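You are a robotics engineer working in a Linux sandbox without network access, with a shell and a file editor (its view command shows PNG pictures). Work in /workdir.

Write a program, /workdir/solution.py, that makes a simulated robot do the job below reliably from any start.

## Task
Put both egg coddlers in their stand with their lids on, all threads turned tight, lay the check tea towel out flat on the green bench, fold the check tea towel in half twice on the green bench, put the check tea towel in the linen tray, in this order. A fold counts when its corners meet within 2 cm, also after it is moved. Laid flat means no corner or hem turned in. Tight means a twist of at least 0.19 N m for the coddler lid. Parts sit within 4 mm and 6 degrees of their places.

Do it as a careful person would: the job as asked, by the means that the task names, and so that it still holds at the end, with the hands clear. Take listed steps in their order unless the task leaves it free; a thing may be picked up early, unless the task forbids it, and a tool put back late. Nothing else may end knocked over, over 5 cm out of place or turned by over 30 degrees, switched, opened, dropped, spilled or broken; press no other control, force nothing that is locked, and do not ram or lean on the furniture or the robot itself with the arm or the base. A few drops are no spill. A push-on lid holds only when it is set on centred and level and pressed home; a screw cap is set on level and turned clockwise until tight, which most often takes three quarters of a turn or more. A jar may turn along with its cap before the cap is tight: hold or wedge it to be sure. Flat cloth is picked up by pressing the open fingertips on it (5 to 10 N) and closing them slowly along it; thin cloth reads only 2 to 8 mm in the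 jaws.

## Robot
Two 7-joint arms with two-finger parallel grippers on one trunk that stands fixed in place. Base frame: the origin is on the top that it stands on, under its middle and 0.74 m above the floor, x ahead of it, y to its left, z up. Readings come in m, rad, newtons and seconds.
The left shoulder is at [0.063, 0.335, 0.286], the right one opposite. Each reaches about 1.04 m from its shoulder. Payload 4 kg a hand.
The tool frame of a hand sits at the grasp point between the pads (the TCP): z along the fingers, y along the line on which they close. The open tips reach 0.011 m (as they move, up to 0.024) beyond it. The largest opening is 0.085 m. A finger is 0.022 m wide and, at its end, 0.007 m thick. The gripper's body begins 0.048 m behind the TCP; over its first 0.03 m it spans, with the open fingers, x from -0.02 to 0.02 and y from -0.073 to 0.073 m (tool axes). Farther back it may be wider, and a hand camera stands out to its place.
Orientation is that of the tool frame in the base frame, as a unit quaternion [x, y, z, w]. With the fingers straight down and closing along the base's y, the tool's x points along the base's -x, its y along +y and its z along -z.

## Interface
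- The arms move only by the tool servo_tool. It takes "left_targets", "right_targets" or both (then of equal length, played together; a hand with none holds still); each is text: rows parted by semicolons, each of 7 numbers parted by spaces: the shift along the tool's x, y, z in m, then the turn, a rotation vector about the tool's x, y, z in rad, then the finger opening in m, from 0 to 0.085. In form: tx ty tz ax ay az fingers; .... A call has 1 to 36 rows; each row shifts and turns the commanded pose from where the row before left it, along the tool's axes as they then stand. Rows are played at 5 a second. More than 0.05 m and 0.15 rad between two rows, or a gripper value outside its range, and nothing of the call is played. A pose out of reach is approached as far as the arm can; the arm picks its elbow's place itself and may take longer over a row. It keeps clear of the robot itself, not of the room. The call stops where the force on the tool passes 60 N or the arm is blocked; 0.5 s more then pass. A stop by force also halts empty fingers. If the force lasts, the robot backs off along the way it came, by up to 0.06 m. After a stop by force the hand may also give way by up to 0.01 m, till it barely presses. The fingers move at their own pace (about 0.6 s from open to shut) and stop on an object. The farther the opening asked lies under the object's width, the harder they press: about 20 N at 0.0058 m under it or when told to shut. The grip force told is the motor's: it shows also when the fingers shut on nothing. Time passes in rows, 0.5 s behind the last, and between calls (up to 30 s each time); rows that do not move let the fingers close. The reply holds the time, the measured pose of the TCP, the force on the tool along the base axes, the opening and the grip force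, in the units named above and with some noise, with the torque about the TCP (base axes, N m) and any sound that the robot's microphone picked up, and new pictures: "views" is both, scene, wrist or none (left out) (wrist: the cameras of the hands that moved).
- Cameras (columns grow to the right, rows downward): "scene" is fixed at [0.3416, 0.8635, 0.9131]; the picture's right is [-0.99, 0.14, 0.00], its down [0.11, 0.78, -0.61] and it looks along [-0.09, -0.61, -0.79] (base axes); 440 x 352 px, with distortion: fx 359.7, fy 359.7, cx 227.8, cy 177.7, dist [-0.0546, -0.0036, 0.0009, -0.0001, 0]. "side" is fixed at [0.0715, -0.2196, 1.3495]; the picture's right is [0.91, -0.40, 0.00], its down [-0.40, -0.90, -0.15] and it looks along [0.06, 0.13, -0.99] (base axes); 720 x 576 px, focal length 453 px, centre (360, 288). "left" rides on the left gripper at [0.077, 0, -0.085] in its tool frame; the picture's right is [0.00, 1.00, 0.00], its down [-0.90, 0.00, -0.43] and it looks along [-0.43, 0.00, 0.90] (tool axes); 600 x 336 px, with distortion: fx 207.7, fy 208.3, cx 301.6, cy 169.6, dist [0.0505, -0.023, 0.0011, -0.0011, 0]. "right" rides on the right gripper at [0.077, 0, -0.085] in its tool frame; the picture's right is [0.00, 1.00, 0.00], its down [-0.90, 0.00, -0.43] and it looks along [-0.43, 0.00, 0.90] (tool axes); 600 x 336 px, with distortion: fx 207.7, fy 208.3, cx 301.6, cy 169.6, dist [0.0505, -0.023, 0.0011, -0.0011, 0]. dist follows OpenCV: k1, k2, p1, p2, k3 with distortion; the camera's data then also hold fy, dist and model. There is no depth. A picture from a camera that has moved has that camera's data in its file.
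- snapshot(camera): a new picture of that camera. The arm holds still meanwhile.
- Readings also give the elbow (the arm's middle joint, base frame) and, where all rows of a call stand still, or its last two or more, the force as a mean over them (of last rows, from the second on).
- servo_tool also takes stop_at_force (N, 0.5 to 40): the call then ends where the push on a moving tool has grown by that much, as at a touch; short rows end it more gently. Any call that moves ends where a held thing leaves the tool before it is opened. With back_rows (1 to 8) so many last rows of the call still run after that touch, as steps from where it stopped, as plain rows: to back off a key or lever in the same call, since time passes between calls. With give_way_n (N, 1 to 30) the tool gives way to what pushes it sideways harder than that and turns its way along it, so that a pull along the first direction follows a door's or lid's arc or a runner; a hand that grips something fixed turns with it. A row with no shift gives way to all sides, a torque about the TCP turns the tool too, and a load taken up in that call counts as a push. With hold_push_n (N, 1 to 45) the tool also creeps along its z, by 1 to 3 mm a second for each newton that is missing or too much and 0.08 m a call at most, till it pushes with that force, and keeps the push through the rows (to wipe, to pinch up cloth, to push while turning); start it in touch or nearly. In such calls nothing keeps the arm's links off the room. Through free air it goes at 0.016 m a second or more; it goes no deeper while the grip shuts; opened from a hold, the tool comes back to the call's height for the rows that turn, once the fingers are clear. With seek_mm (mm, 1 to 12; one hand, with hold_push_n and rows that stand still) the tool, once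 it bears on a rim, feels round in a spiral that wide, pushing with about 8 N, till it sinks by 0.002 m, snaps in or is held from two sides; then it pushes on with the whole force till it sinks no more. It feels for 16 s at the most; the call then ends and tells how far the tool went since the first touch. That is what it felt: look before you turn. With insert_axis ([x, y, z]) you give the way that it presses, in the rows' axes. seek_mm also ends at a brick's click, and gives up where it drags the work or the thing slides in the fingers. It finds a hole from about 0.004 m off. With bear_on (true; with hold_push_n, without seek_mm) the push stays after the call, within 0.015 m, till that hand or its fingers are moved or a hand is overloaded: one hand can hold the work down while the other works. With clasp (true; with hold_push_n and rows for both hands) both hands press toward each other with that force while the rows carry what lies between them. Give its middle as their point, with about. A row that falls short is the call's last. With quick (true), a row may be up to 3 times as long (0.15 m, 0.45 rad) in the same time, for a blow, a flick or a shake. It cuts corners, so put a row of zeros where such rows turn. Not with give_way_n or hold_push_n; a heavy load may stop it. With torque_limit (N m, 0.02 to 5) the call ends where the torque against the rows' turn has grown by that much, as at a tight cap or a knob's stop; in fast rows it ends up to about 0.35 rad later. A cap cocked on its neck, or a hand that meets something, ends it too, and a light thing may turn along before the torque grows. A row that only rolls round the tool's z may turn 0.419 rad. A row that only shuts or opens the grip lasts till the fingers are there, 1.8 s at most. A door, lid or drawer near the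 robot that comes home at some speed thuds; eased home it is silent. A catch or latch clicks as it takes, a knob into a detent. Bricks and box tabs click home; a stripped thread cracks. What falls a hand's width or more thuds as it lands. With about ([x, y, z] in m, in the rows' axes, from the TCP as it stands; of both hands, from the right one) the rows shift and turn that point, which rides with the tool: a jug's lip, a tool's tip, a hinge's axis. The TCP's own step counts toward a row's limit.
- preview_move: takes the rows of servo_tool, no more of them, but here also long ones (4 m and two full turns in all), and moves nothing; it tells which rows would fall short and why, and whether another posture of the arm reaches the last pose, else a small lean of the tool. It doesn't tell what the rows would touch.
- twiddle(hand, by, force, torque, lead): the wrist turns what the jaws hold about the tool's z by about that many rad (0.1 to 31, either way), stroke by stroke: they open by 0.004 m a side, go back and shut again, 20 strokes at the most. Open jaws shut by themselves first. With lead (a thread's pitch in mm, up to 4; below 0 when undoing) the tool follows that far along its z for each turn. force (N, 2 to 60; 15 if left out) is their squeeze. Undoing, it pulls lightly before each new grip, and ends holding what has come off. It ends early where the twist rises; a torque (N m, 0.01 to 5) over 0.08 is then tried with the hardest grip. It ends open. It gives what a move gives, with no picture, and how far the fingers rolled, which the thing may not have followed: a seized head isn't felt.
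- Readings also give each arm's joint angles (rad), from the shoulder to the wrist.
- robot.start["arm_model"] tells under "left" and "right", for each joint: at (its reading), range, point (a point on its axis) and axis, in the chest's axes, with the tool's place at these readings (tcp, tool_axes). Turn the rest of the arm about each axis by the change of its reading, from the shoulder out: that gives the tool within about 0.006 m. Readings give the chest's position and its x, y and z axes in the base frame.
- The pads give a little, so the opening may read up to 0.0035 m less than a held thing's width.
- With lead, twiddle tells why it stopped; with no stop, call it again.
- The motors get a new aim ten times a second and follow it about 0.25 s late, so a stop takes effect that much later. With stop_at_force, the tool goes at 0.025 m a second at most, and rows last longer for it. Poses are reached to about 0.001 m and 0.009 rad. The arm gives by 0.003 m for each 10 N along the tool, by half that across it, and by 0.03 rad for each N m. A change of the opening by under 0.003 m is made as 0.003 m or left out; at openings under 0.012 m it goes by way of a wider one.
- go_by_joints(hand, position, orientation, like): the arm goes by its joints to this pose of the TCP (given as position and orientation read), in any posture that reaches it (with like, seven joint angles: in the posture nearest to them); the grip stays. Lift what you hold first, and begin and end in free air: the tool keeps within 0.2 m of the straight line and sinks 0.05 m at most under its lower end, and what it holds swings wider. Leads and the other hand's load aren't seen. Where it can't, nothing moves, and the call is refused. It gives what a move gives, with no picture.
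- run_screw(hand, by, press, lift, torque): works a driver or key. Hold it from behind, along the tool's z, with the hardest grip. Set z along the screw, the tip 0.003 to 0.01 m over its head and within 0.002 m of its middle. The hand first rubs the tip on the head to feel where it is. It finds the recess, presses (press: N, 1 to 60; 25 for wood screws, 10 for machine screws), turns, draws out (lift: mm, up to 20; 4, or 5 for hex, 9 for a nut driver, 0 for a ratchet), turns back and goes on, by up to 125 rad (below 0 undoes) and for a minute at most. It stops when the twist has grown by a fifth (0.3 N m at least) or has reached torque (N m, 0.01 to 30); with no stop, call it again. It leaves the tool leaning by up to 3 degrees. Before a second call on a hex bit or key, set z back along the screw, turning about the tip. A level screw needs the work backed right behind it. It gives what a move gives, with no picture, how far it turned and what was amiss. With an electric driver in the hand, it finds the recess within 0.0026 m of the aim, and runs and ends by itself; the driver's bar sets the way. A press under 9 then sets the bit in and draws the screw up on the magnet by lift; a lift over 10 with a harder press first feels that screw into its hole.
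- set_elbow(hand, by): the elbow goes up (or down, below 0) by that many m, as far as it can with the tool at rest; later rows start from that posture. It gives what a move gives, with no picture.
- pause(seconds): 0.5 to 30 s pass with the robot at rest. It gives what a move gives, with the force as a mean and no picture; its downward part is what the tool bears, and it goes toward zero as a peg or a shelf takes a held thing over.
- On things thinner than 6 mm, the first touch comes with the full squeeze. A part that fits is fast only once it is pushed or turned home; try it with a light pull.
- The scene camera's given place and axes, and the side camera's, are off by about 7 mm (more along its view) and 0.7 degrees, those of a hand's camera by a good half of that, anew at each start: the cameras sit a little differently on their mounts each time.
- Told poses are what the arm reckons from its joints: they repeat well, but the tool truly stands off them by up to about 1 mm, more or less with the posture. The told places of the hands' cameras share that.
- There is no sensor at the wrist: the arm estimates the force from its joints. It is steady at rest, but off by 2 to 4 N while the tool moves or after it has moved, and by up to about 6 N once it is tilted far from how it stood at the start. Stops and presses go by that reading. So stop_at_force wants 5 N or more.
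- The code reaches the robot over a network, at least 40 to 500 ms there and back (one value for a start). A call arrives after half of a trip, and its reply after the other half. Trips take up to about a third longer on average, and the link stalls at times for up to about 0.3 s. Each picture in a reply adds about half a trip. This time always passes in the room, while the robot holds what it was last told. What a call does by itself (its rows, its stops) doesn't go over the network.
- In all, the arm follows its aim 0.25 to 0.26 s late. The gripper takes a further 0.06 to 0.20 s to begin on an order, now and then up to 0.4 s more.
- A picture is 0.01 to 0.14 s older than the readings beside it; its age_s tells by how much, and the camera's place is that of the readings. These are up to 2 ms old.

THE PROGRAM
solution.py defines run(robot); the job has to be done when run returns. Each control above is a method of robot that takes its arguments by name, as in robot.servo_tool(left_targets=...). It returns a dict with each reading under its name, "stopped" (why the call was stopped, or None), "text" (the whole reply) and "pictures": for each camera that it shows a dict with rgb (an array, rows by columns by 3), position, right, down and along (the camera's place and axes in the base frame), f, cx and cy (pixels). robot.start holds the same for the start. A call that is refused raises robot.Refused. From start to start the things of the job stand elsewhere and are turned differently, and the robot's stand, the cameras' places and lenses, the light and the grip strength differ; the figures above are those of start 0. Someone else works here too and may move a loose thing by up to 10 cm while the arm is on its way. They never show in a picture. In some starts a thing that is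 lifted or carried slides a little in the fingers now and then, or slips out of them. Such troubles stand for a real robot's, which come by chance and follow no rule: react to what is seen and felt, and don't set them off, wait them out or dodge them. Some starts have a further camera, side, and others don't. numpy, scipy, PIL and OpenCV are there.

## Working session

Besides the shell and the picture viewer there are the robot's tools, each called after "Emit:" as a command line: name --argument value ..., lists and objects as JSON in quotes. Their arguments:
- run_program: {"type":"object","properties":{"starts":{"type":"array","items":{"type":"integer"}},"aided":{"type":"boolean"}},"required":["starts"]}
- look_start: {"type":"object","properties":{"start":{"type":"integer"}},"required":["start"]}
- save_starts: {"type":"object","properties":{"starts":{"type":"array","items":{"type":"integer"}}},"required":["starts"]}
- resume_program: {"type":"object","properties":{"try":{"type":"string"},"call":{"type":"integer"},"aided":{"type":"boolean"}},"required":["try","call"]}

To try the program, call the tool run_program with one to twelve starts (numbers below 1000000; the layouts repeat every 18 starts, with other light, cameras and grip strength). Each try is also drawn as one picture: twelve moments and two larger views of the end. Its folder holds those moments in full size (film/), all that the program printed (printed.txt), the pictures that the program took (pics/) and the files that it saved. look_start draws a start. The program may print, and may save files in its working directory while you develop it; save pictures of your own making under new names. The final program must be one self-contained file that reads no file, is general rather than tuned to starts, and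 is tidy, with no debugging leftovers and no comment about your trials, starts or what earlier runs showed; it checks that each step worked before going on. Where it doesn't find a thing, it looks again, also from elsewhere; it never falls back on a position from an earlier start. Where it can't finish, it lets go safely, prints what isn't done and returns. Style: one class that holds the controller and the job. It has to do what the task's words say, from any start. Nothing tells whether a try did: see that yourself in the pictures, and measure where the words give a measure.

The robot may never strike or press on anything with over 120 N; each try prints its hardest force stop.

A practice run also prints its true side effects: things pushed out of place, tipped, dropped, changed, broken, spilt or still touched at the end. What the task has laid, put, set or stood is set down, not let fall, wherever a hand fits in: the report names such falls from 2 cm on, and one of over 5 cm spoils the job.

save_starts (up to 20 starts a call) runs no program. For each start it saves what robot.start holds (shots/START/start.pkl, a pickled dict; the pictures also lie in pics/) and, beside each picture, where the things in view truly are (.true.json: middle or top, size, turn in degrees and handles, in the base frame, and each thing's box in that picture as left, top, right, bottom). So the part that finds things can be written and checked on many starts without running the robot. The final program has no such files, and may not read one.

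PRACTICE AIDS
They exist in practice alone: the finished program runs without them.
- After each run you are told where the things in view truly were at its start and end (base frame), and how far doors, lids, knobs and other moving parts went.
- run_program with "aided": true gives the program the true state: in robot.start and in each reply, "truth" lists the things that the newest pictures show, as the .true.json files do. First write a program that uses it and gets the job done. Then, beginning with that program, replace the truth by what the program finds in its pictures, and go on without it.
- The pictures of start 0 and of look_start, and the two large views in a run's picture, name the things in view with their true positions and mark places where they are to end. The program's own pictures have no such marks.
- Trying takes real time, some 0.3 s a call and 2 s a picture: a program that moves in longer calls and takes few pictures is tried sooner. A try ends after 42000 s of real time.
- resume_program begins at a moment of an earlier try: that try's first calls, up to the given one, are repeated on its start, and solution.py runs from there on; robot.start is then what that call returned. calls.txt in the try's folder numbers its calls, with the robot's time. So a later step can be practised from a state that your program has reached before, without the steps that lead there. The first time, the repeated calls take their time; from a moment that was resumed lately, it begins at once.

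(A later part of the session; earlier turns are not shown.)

Emit:
run_program --starts '[18,37,21,23,24,28,31,32,34,35,45,51]' --aided true

```text
start 18: the program ran to its end; ended at 767 s after 343 calls; force stops 0; side effects: none; picture: runs/030_start18/film.png
truly, at the start (base frame, m): coddler stand middle [0.172, 0.228, 0.01], turned -160.0 degrees; egg coddler middle [0.439, 0.31, 0.029], turned 176.0 degrees; egg coddler middle [0.455, 0.396, 0.029], turned 30.0 degrees; coddler lid middle [0.254, 0.41, 0.018], turned -158.0 degrees; coddler lid middle [0.309, 0.297, 0.018], turned 40.0 degrees; check tea towel middle [0.302, -0.044, 0.018], its own corners [[0.331, 0.069, 0.003], [0.247, 0.047, 0.001], [0.262, 0.001, 0.034], [0.377, -0.112, 0.001]], 24% lying open; green bench top [0.235, -0.05, 0.0], turned 90.0 degrees; dry tray top [0.339, -0.406, 0.006], turned 116.0 degrees
truly, at the end (base frame, m): coddler stand middle [0.173, 0.227, 0.01], turned -160.0 degrees; egg coddler middle [0.184, 0.194, 0.041], turned -70.0 degrees; egg coddler middle [0.162, 0.26, 0.041], turned 114.0 degrees; coddler lid middle [0.184, 0.194, 0.079], turned 136.0 degrees; coddler lid middle [0.162, 0.26, 0.079], turned 169.0 degrees; check tea towel middle [0.383, 0.031, 0.003], its own corners [[0.533, -0.182, 0.001], [0.291, -0.178, 0.006], [0.321, 0.181, 0.03], [0.51, 0.241, 0.001]], 80% lying open; green bench top [0.235, -0.05, 0.0], turned 90.0 degrees; dry tray top [0.339, -0.406, 0.006], turned 116.0 degrees
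FAILED                         ~~~~~~~~~^^
  File "solution.py", line 1712, in hems
    if s.rounds>s.LIMIT: raise SystemError('limit')
                         ^^^^^^^^^^^^^^^^^^^^^^^^^^
SystemError: limit

start 37: the program ran to its end; ended at 1085 s after 528 calls; force stops 0; side effects: none; picture: runs/030_start37/film.png
truly, at the start (base frame, m): coddler stand middle [0.287, 0.205, 0.01], turned 6.0 degrees; egg coddler middle [0.385, 0.14, 0.029], turned 111.0 degrees; egg coddler middle [0.151, 0.212, 0.029], turned 119.0 degrees; coddler lid middle [0.225, 0.377, 0.018], turned -158.0 degrees; coddler lid middle [0.338, 0.357, 0.018], turned -104.0 degrees; check tea towel middle [0.319, -0.029, 0.02], its own corners [[0.38, 0.07, 0.004], [0.291, 0.074, 0.001], [0.296, 0.003, 0.059], [0.435, -0.127, 0.001]], 27% lying open; green bench top [0.185, -0.05, 0.0], turned 90.0 degrees; dry tray top [0.276, -0.392, 0.006], turned 78.0 degrees; linen tray middle [0.276, -0.392, 0.015], turned 78.0 degrees
truly, at the end (base frame, m): coddler stand middle [0.287, 0.206, 0.01], turned 5.0 degrees; egg coddler middle [0.285, 0.242, 0.041], turned 83.0 degrees; egg coddler middle [0.289, 0.17, 0.045], turned -73.0 degrees; coddler lid middle [0.297, 0.171, 0.081], turned 15.0 degrees; coddler lid middle [0.285, 0.242, 0.079], turned 35.0 degrees; check tea towel middle [0.355, -0.038, 0.002], its own corners [[0.562, -0.061, -0.014], [0.556, -0.154, -0.027], [0.156, -0.146, 0.005], [0.179, -0.035, 0.001]], 59% lying open; green bench top [0.185, -0.05, 0.0], turned 90.0 degrees; dry tray top [0.376, -0.485, 0.006], turned 90.0 degrees
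Trying again: the coddler does not go into its place.
Trying again: the grip on the lid failed.
FAILED                         ~~~~~~~~~^^
  File "solution.py", line 1712, in hems
    if s.rounds>s.LIMIT: raise SystemError('limit')
                         ^^^^^^^^^^^^^^^^^^^^^^^^^^
SystemError: limit

start 21: the program ran to its end; ended at 808 s after 367 calls; force stops 0; side effects: none; picture: runs/030_start21/film.png
truly, at the start (base frame, m): coddler stand middle [0.233, 0.194, 0.01], turned -174.0 degrees; egg coddler middle [0.306, 0.331, 0.029], turned 108.0 degrees; egg coddler middle [0.43, 0.091, 0.029], turned -15.0 degrees; coddler lid middle [0.303, 0.452, 0.018], turned -150.0 degrees; coddler lid middle [0.397, 0.296, 0.018], turned 34.0 degrees; check tea towel middle [0.267, -0.042, 0.018], its own corners [[0.324, 0.052, 0.013], [0.251, 0.08, 0.001], [0.256, 0.006, 0.039], [0.321, -0.195, 0.001]], 26% lying open; green bench top [0.185, -0.05, 0.0], turned 90.0 degrees; dry tray top [0.335, -0.372, 0.006], turned 68.0 degrees; linen tray middle [0.335, -0.372, 0.015], turned 68.0 degrees
truly, at the end (base frame, m): coddler stand middle [0.235, 0.192, 0.01], turned -174.0 degrees; egg coddler middle [0.239, 0.154, 0.041], turned 63.0 degrees; egg coddler middle [0.232, 0.227, 0.041], turned -37.0 degrees; coddler lid middle [0.239, 0.154, 0.079], turned -16.0 degrees; coddler lid middle [0.232, 0.227, 0.079], turned 104.0 degrees; check tea towel middle [0.245, -0.073, 0.013], its own corners [[0.279, -0.146, 0.012], [0.358, -0.166, 0.002], [0.328, -0.19, 0.001], [0.29, -0.15, 0.006]], 23% lying open; green bench top [0.185, -0.05, 0.0], turned 90.0 degrees; dry tray top [0.377, -0.504, 0.006], turned 90.0 degrees
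FAILED                         ~~~~~~~~~^^
  File "solution.py", line 1712, in hems
    if s.rounds>s.LIMIT: raise SystemError('limit')
                         ^^^^^^^^^^^^^^^^^^^^^^^^^^
SystemError: limit

start 23: the program ran to its end; ended at 874 s after 427 calls; force stops 0; side effects: none; picture: runs/030_start23/film.png
truly, at the start (base frame, m): coddler stand middle [0.173, 0.091, 0.01], turned -104.0 degrees; egg coddler middle [0.389, 0.238, 0.029], turned 61.0 degrees; egg coddler middle [0.228, 0.263, 0.029], turned 68.0 degrees; coddler lid middle [0.454, 0.36, 0.018], turned 57.0 degrees; coddler lid middle [0.311, 0.5, 0.018], turned -93.0 degrees; check tea towel middle [0.309, -0.007, 0.02], its own corners [[0.371, 0.093, 0.003], [0.292, 0.107, 0.001], [0.278, 0.037, 0.049], [0.388, -0.133, 0.001]], 26% lying open; green bench top [0.235, 0.0, 0.0], turned 90.0 degrees; dry tray top [0.399, -0.305, 0.006], turned 78.0 degrees; linen tray middle [0.399, -0.305, 0.015], turned 78.0 degrees
truly, at the end (base frame, m): coddler stand middle [0.172, 0.09, 0.01], turned -105.0 degrees; egg coddler middle [0.136, 0.098, 0.041], turned 97.0 degrees; egg coddler middle [0.206, 0.08, 0.041], turned 137.0 degrees; coddler lid middle [0.136, 0.098, 0.079], turned -57.0 degrees; coddler lid middle [0.206, 0.08, 0.079], turned 110.0 degrees; check tea towel middle [0.25, -0.078, 0.011], its own corners [[0.201, -0.282, 0.004], [0.419, -0.218, 0.004], [0.215, -0.006, 0.021], [0.294, 0.072, 0.028]], 45% lying open; green bench top [0.235, 0.0, 0.0], turned 90.0 degrees; dry tray top [0.425, -0.528, 0.006], turned 90.0 degrees
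Trying again: the tray cannot be found.
Trying again: the tray cannot be found.
Trying again: the tray cannot be found.
Trying again: the tray cannot be found.
Trying again: the tray cannot be found.
Trying again: the tray cannot be found.
Trying again: the tray cannot be found.
Trying again: the tray cannot be found.
Trying again: the tray cannot be found.
Trying again: the tray cannot be found.
FAILED                         ~~~~~~~~~^^
  File "solution.py", line 1712, in hems
    if s.rounds>s.LIMIT: raise SystemError('limit')
                         ^^^^^^^^^^^^^^^^^^^^^^^^^^
SystemError: limit

start 24: the program ran to its end; ended at 863 s after 370 calls; force stops 0; side effects: none; picture: runs/030_start24/film.png
truly, at the start (base frame, m): coddler stand middle [0.388, 0.156, 0.01], turned -58.0 degrees; egg coddler middle [0.222, 0.311, 0.029], turned -88.0 degrees; egg coddler middle [0.329, 0.336, 0.029], turned 21.0 degrees; coddler lid middle [0.442, 0.28, 0.018], turned -55.0 degrees; coddler lid middle [0.448, 0.433, 0.018], turned -32.0 degrees; check tea towel middle [0.382, -0.102, 0.018], its own corners [[0.45, -0.004, 0.01], [0.367, 0.015, 0.001], [0.339, -0.024, 0.001], [0.396, -0.266, 0.001]], 27% lying open; green bench top [0.235, -0.05, 0.0], turned 90.0 degrees; dry tray top [0.391, -0.386, 0.006], turned 62.0 degrees
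truly, at the end (base frame, m): coddler stand middle [0.388, 0.156, 0.01], turned -58.0 degrees; egg coddler middle [0.42, 0.176, 0.041], turned -62.0 degrees; egg coddler middle [0.356, 0.136, 0.041], turned 179.0 degrees; coddler lid middle [0.356, 0.136, 0.079], turned -138.0 degrees; coddler lid middle [0.42, 0.176, 0.079], turned 98.0 degrees; check tea towel middle [0.472, -0.02, 0.01], its own corners [[0.533, -0.151, 0.001], [0.518, -0.099, 0.014], [0.554, -0.08, 0.001], [0.567, -0.023, 0.001]], 28% lying open; green bench top [0.235, -0.05, 0.0], turned 90.0 degrees; dry tray top [0.425, -0.524, 0.006], turned 90.0 degrees
FAILED                         ~~~~~~~~~^^
  File "solution.py", line 1712, in hems
    if s.rounds>s.LIMIT: raise SystemError('limit')
                         ^^^^^^^^^^^^^^^^^^^^^^^^^^
SystemError: limit

start 28: the program ran to its end; ended at 906 s after 390 calls; force stops 0; side effects: none; picture: runs/030_start28/film.png
truly, at the start (base frame, m): coddler stand middle [0.149, 0.109, 0.01], turned -48.0 degrees; egg coddler middle [0.376, 0.311, 0.029], turned 159.0 degrees; egg coddler middle [0.23, 0.337, 0.029], turned -177.0 degrees; coddler lid middle [0.349, 0.192, 0.018], turned -161.0 degrees; coddler lid middle [0.398, 0.428, 0.018], turned 79.0 degrees; check tea towel middle [0.309, -0.013, 0.017], its own corners [[0.391, 0.074, 0.005], [0.307, 0.096, 0.001], [0.277, 0.044, 0.022], [0.369, -0.128, 0.001]], 27% lying open; green bench top [0.235, -0.05, 0.0], turned 90.0 degrees; dry tray top [0.301, -0.405, 0.006], turned 110.0 degrees
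truly, at the end (base frame, m): coddler stand middle [0.146, 0.109, 0.01], turned -48.0 degrees; egg coddler middle [0.172, 0.133, 0.041], turned -147.0 degrees; egg coddler middle [0.12, 0.086, 0.041], turned 50.0 degrees; coddler lid middle [0.12, 0.086, 0.079], turned -55.0 degrees; coddler lid middle [0.172, 0.133, 0.079], turned -32.0 degrees; check tea towel middle [0.351, 0.029, 0.004], its own corners [[0.274, -0.162, 0.009], [0.275, 0.147, 0.021], [0.266, 0.177, 0.013], [0.532, 0.072, 0.001]], 52% lying open; green bench top [0.235, -0.05, 0.0], turned 90.0 degrees; dry tray top [0.301, -0.405, 0.006], turned 110.0 degrees
Trying again: the grip on the jar failed.
Trying again: the robot refused servo_tool: the controller broke the call off; the robot m
FAILED                         ~~~~~~~~~^^
  File "solution.py", line 1712, in hems
    if s.rounds>s.LIMIT: raise SystemError('limit')
                         ^^^^^^^^^^^^^^^^^^^^^^^^^^
SystemError: limit

start 31: the program ran to its end; ended at 943 s after 397 calls; force stops 0; side effects: none; picture: runs/030_start31/film.png
truly, at the start (base frame, m): coddler stand middle [0.338, 0.19, 0.01], turned 159.0 degrees; egg coddler middle [0.204, 0.492, 0.029], turned 26.0 degrees; egg coddler middle [0.203, 0.406, 0.029], turned 88.0 degrees; coddler lid middle [0.386, 0.402, 0.018], turned -138.0 degrees; coddler lid middle [0.176, 0.218, 0.018], turned -93.0 degrees; check tea towel middle [0.339, -0.028, 0.019], its own corners [[0.393, 0.067, 0.006], [0.308, 0.068, 0.001], [0.338, -0.05, 0.066], [0.446, -0.109, 0.004]], 25% lying open; green bench top [0.235, 0.0, 0.0], turned 90.0 degrees; dry tray top [0.347, -0.326, 0.006], turned 75.0 degrees
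truly, at the end (base frame, m): coddler stand middle [0.337, 0.19, 0.01], turned 159.0 degrees; egg coddler middle [0.35, 0.223, 0.041], turned -103.0 degrees; egg coddler middle [0.323, 0.157, 0.041], turned -28.0 degrees; coddler lid middle [0.35, 0.223, 0.079], turned -31.0 degrees; coddler lid middle [0.323, 0.157, 0.079], turned 15.0 degrees; check tea towel middle [0.248, -0.001, 0.009], its own corners [[0.371, 0.086, 0.006], [0.431, 0.017, 0.001], [0.204, -0.224, 0.001], [0.333, -0.078, 0.001]], 41% lying open; green bench top [0.235, 0.0, 0.0], turned 90.0 degrees; dry tray top [0.424, -0.498, 0.006], turned 90.0 degrees
Trying again: the grip on the jar failed.
FAILED                         ~~~~~~~~~^^
  File "solution.py", line 1712, in hems
    if s.rounds>s.LIMIT: raise SystemError('limit')
                         ^^^^^^^^^^^^^^^^^^^^^^^^^^
SystemError: limit

start 32: the program ran to its end; ended at 846 s after 384 calls; force stops 0; side effects: none; picture: runs/030_start32/film.png
truly, at the start (base frame, m): coddler stand middle [0.335, 0.437, 0.01], turned 76.0 degrees; egg coddler middle [0.257, 0.552, 0.029], turned 33.0 degrees; egg coddler middle [-0.009, 0.559, 0.029], turned -120.0 degrees; coddler lid middle [0.352, 0.695, 0.018], turned 175.0 degrees; coddler lid middle [0.083, 0.68, 0.018], turned 138.0 degrees; check tea towel middle [0.232, 0.213, 0.021], its own corners [[0.304, 0.303, 0.003], [0.213, 0.316, 0.001], [0.193, 0.248, 0.053], [0.327, 0.124, 0.002]], 25% lying open; green bench top [0.135, 0.2, 0.0], turned 90.0 degrees; dry tray top [0.244, -0.099, 0.006], turned 83.0 degrees; linen tray middle [0.244, -0.099, 0.015], turned 83.0 degrees
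truly, at the end (base frame, m): coddler stand middle [0.336, 0.438, 0.01], turned 76.0 degrees; egg coddler middle [0.301, 0.448, 0.041], turned 67.0 degrees; egg coddler middle [0.369, 0.429, 0.041], turned 111.0 degrees; coddler lid middle [0.301, 0.448, 0.079], turned 74.0 degrees; coddler lid middle [0.369, 0.429, 0.079], turned -111.0 degrees; check tea towel middle [0.276, -0.046, 0.005], its own corners [[0.258, 0.1, 0.003], [0.318, 0.143, 0.003], [0.461, -0.059, 0.003], [0.392, -0.167, 0.002]], 47% lying open; green bench top [0.135, 0.2, 0.0], turned 90.0 degrees; dry tray top [0.323, -0.319, 0.006], turned 90.0 degrees
FAILED                         ~~~~~~~~~^^
  File "solution.py", line 1712, in hems
    if s.rounds>s.LIMIT: raise SystemError('limit')
                         ^^^^^^^^^^^^^^^^^^^^^^^^^^
SystemError: limit

start 34: the program ran to its end; ended at 999 s after 447 calls; force stops 0; side effects: none; picture: runs/030_start34/film.png
truly, at the start (base frame, m): coddler stand middle [0.036, 0.636, 0.01], turned 49.0 degrees; egg coddler middle [0.408, 0.57, 0.029], turned 75.0 degrees; egg coddler middle [0.185, 0.419, 0.029], turned -87.0 degrees; coddler lid middle [0.262, 0.625, 0.018], turned -167.0 degrees; coddler lid middle [0.358, 0.682, 0.018], turned 110.0 degrees; check tea towel middle [0.259, 0.111, 0.019], its own corners [[0.323, 0.209, 0.006], [0.238, 0.219, 0.001], [0.253, 0.127, 0.056], [0.334, -0.029, 0.001]], 27% lying open; green bench top [0.135, 0.2, 0.0], turned 90.0 degrees; dry tray top [0.294, -0.182, 0.006], turned 97.0 degrees; linen tray middle [0.294, -0.182, 0.015], turned 97.0 degrees
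truly, at the end (base frame, m): coddler stand middle [0.035, 0.636, 0.01], turned 48.0 degrees; egg coddler middle [0.06, 0.611, 0.041], turned -78.0 degrees; egg coddler middle [0.008, 0.662, 0.041], turned 30.0 degrees; coddler lid middle [0.008, 0.662, 0.079], turned 129.0 degrees; coddler lid middle [0.06, 0.611, 0.079], turned -13.0 degrees; check tea towel middle [0.291, -0.006, 0.002], its own corners [[0.204, 0.205, 0.022], [0.446, 0.199, 0.003], [0.434, -0.143, 0.011], [0.194, -0.129, 0.008]], 79% lying open; green bench top [0.135, 0.2, 0.0], turned 90.0 degrees; dry tray top [0.323, -0.313, 0.006], turned 90.0 degrees
Trying again: the left hand did not arrive: out of reach.
Trying again: the coddler does not go into its place.
FAILED                         ~~~~~~~~~^^
  File "solution.py", line 1712, in hems
    if s.rounds>s.LIMIT: raise SystemError('limit')
                         ^^^^^^^^^^^^^^^^^^^^^^^^^^
SystemError: limit

start 35: the program ran to its end; ended at 839 s after 368 calls; force stops 0; side effects: none; picture: runs/030_start35/film.png
truly, at the start (base frame, m): coddler stand middle [0.174, 0.094, 0.01], turned -15.0 degrees; egg coddler middle [0.281, 0.302, 0.029], turned 160.0 degrees; egg coddler middle [0.331, 0.101, 0.029], turned -116.0 degrees; coddler lid middle [0.447, 0.333, 0.018], turned -4.0 degrees; coddler lid middle [0.426, 0.22, 0.018], turned 43.0 degrees; check tea towel middle [0.247, -0.13, 0.02], its own corners [[0.242, -0.021, 0.008], [0.184, -0.094, 0.001], [0.213, -0.094, 0.031], [0.368, -0.195, 0.001]], 23% lying open; green bench top [0.185, -0.05, 0.0], turned 90.0 degrees; dry tray top [0.299, -0.41, 0.006], turned 58.0 degrees; linen tray middle [0.299, -0.41, 0.015], turned 58.0 degrees
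truly, at the end (base frame, m): coddler stand middle [0.174, 0.094, 0.01], turned -15.0 degrees; egg coddler middle [0.167, 0.059, 0.041], turned -46.0 degrees; egg coddler middle [0.182, 0.13, 0.041], turned -117.0 degrees; coddler lid middle [0.167, 0.059, 0.079], turned -106.0 degrees; coddler lid middle [0.182, 0.13, 0.079], turned -124.0 degrees; check tea towel middle [0.446, -0.214, -0.01], its own corners [[0.298, -0.432, 0.001], [0.543, -0.427, -0.074], [0.539, 0.002, -0.077], [0.298, -0.001, 0.001]], 79% lying open; green bench top [0.185, -0.05, 0.0], turned 90.0 degrees; dry tray top [0.374, -0.563, 0.006], turned 90.0 degrees
FAILED                         ~~~~~~~~~^^
  File "solution.py", line 1712, in hems
    if s.rounds>s.LIMIT: raise SystemError('limit')
                         ^^^^^^^^^^^^^^^^^^^^^^^^^^
SystemError: limit

start 45: the program ran to its end; ended at 959 s after 437 calls; force stops 0; side effects: none; picture: runs/030_start45/film.png
truly, at the start (base frame, m): coddler stand middle [0.445, 0.294, 0.01], turned -162.0 degrees; egg coddler middle [0.21, 0.293, 0.029], turned 111.0 degrees; egg coddler middle [0.315, 0.312, 0.029], turned -66.0 degrees; coddler lid middle [0.388, 0.481, 0.018], turned -75.0 degrees; coddler lid middle [0.205, 0.513, 0.018], turned -36.0 degrees; check tea towel middle [0.325, 0.011, 0.02], its own corners [[0.392, 0.099, 0.005], [0.311, 0.126, 0.001], [0.293, 0.044, 0.052], [0.392, -0.085, 0.001]], 25% lying open; green bench top [0.235, 0.0, 0.0], turned 90.0 degrees; dry tray top [0.378, -0.295, 0.006], turned 89.0 degrees; linen tray middle [0.378, -0.295, 0.015], turned 89.0 degrees
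truly, at the end (base frame, m): coddler stand middle [0.444, 0.293, 0.01], turned -161.0 degrees; egg coddler middle [0.457, 0.259, 0.041], turned -101.0 degrees; egg coddler middle [0.433, 0.326, 0.041], turned 140.0 degrees; coddler lid middle [0.433, 0.326, 0.079], turned -64.0 degrees; coddler lid middle [0.457, 0.259, 0.079], turned 18.0 degrees; check tea towel middle [0.233, -0.024, 0.009], its own corners [[0.359, -0.055, 0.004], [0.166, 0.075, 0.013], [0.175, 0.106, 0.02], [0.38, -0.029, 0.001]], 28% lying open; green bench top [0.235, 0.0, 0.0], turned 90.0 degrees; dry tray top [0.427, -0.399, 0.006], turned 90.0 degrees
Trying again: the grip on the jar failed.
FAILED                         ~~~~~~~~~^^
  File "solution.py", line 1712, in hems
    if s.rounds>s.LIMIT: raise SystemError('limit')
                         ^^^^^^^^^^^^^^^^^^^^^^^^^^
SystemError: limit

start 51: the program ran to its end; ended at 836 s after 375 calls; force stops 0; side effects: none; picture: runs/030_start51/film.png
truly, at the start (base frame, m): coddler stand middle [0.201, 0.205, 0.01], turned -16.0 degrees; egg coddler middle [0.208, 0.376, 0.029], turned -99.0 degrees; egg coddler middle [0.284, 0.479, 0.029], turned -91.0 degrees; coddler lid middle [0.332, 0.342, 0.018], turned -147.0 degrees; coddler lid middle [0.381, 0.459, 0.018], turned 8.0 degrees; check tea towel middle [0.324, -0.034, 0.02], its own corners [[0.315, 0.077, 0.012], [0.246, 0.032, 0.001], [0.254, -0.006, 0.001], [0.437, -0.108, 0.001]], 23% lying open; green bench top [0.235, 0.0, 0.0], turned 90.0 degrees; dry tray top [0.287, -0.413, 0.006], turned 97.0 degrees
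truly, at the end (base frame, m): coddler stand middle [0.201, 0.203, 0.01], turned -15.0 degrees; egg coddler middle [0.191, 0.167, 0.041], turned -36.0 degrees; egg coddler middle [0.208, 0.238, 0.041], turned -15.0 degrees; coddler lid middle [0.191, 0.167, 0.079], turned 111.0 degrees; coddler lid middle [0.208, 0.238, 0.079], turned -65.0 degrees; check tea towel middle [0.331, -0.051, 0.004], its own corners [[0.546, -0.164, 0.001], [0.521, 0.11, 0.006], [0.195, 0.109, 0.002], [0.192, -0.172, 0.024]], 76% lying open; green bench top [0.235, 0.0, 0.0], turned 90.0 degrees; dry tray top [0.424, -0.454, 0.006], turned 90.0 degrees
FAILED                         ~~~~~~~~~^^
  File "solution.py", line 1712, in hems
    if s.rounds>s.LIMIT: raise SystemError('limit')
                         ^^^^^^^^^^^^^^^^^^^^^^^^^^
SystemError: limit
```

```bash
cd /workdir; ls; wc -l src/*.py
```

```text
build.sh
dev
pics
runs
shots
show_starts.py
solution.py
src
start0
tile.py
view
  159 src/00_head.py
  259 src/10_motion.py
  317 src/20_camera.py
  274 src/30_coddlers.py
   83 src/40_seeing.py
  216 src/45_cloth.py
  308 src/50_towel.py
   21 src/90_run.py
 1637 total
```

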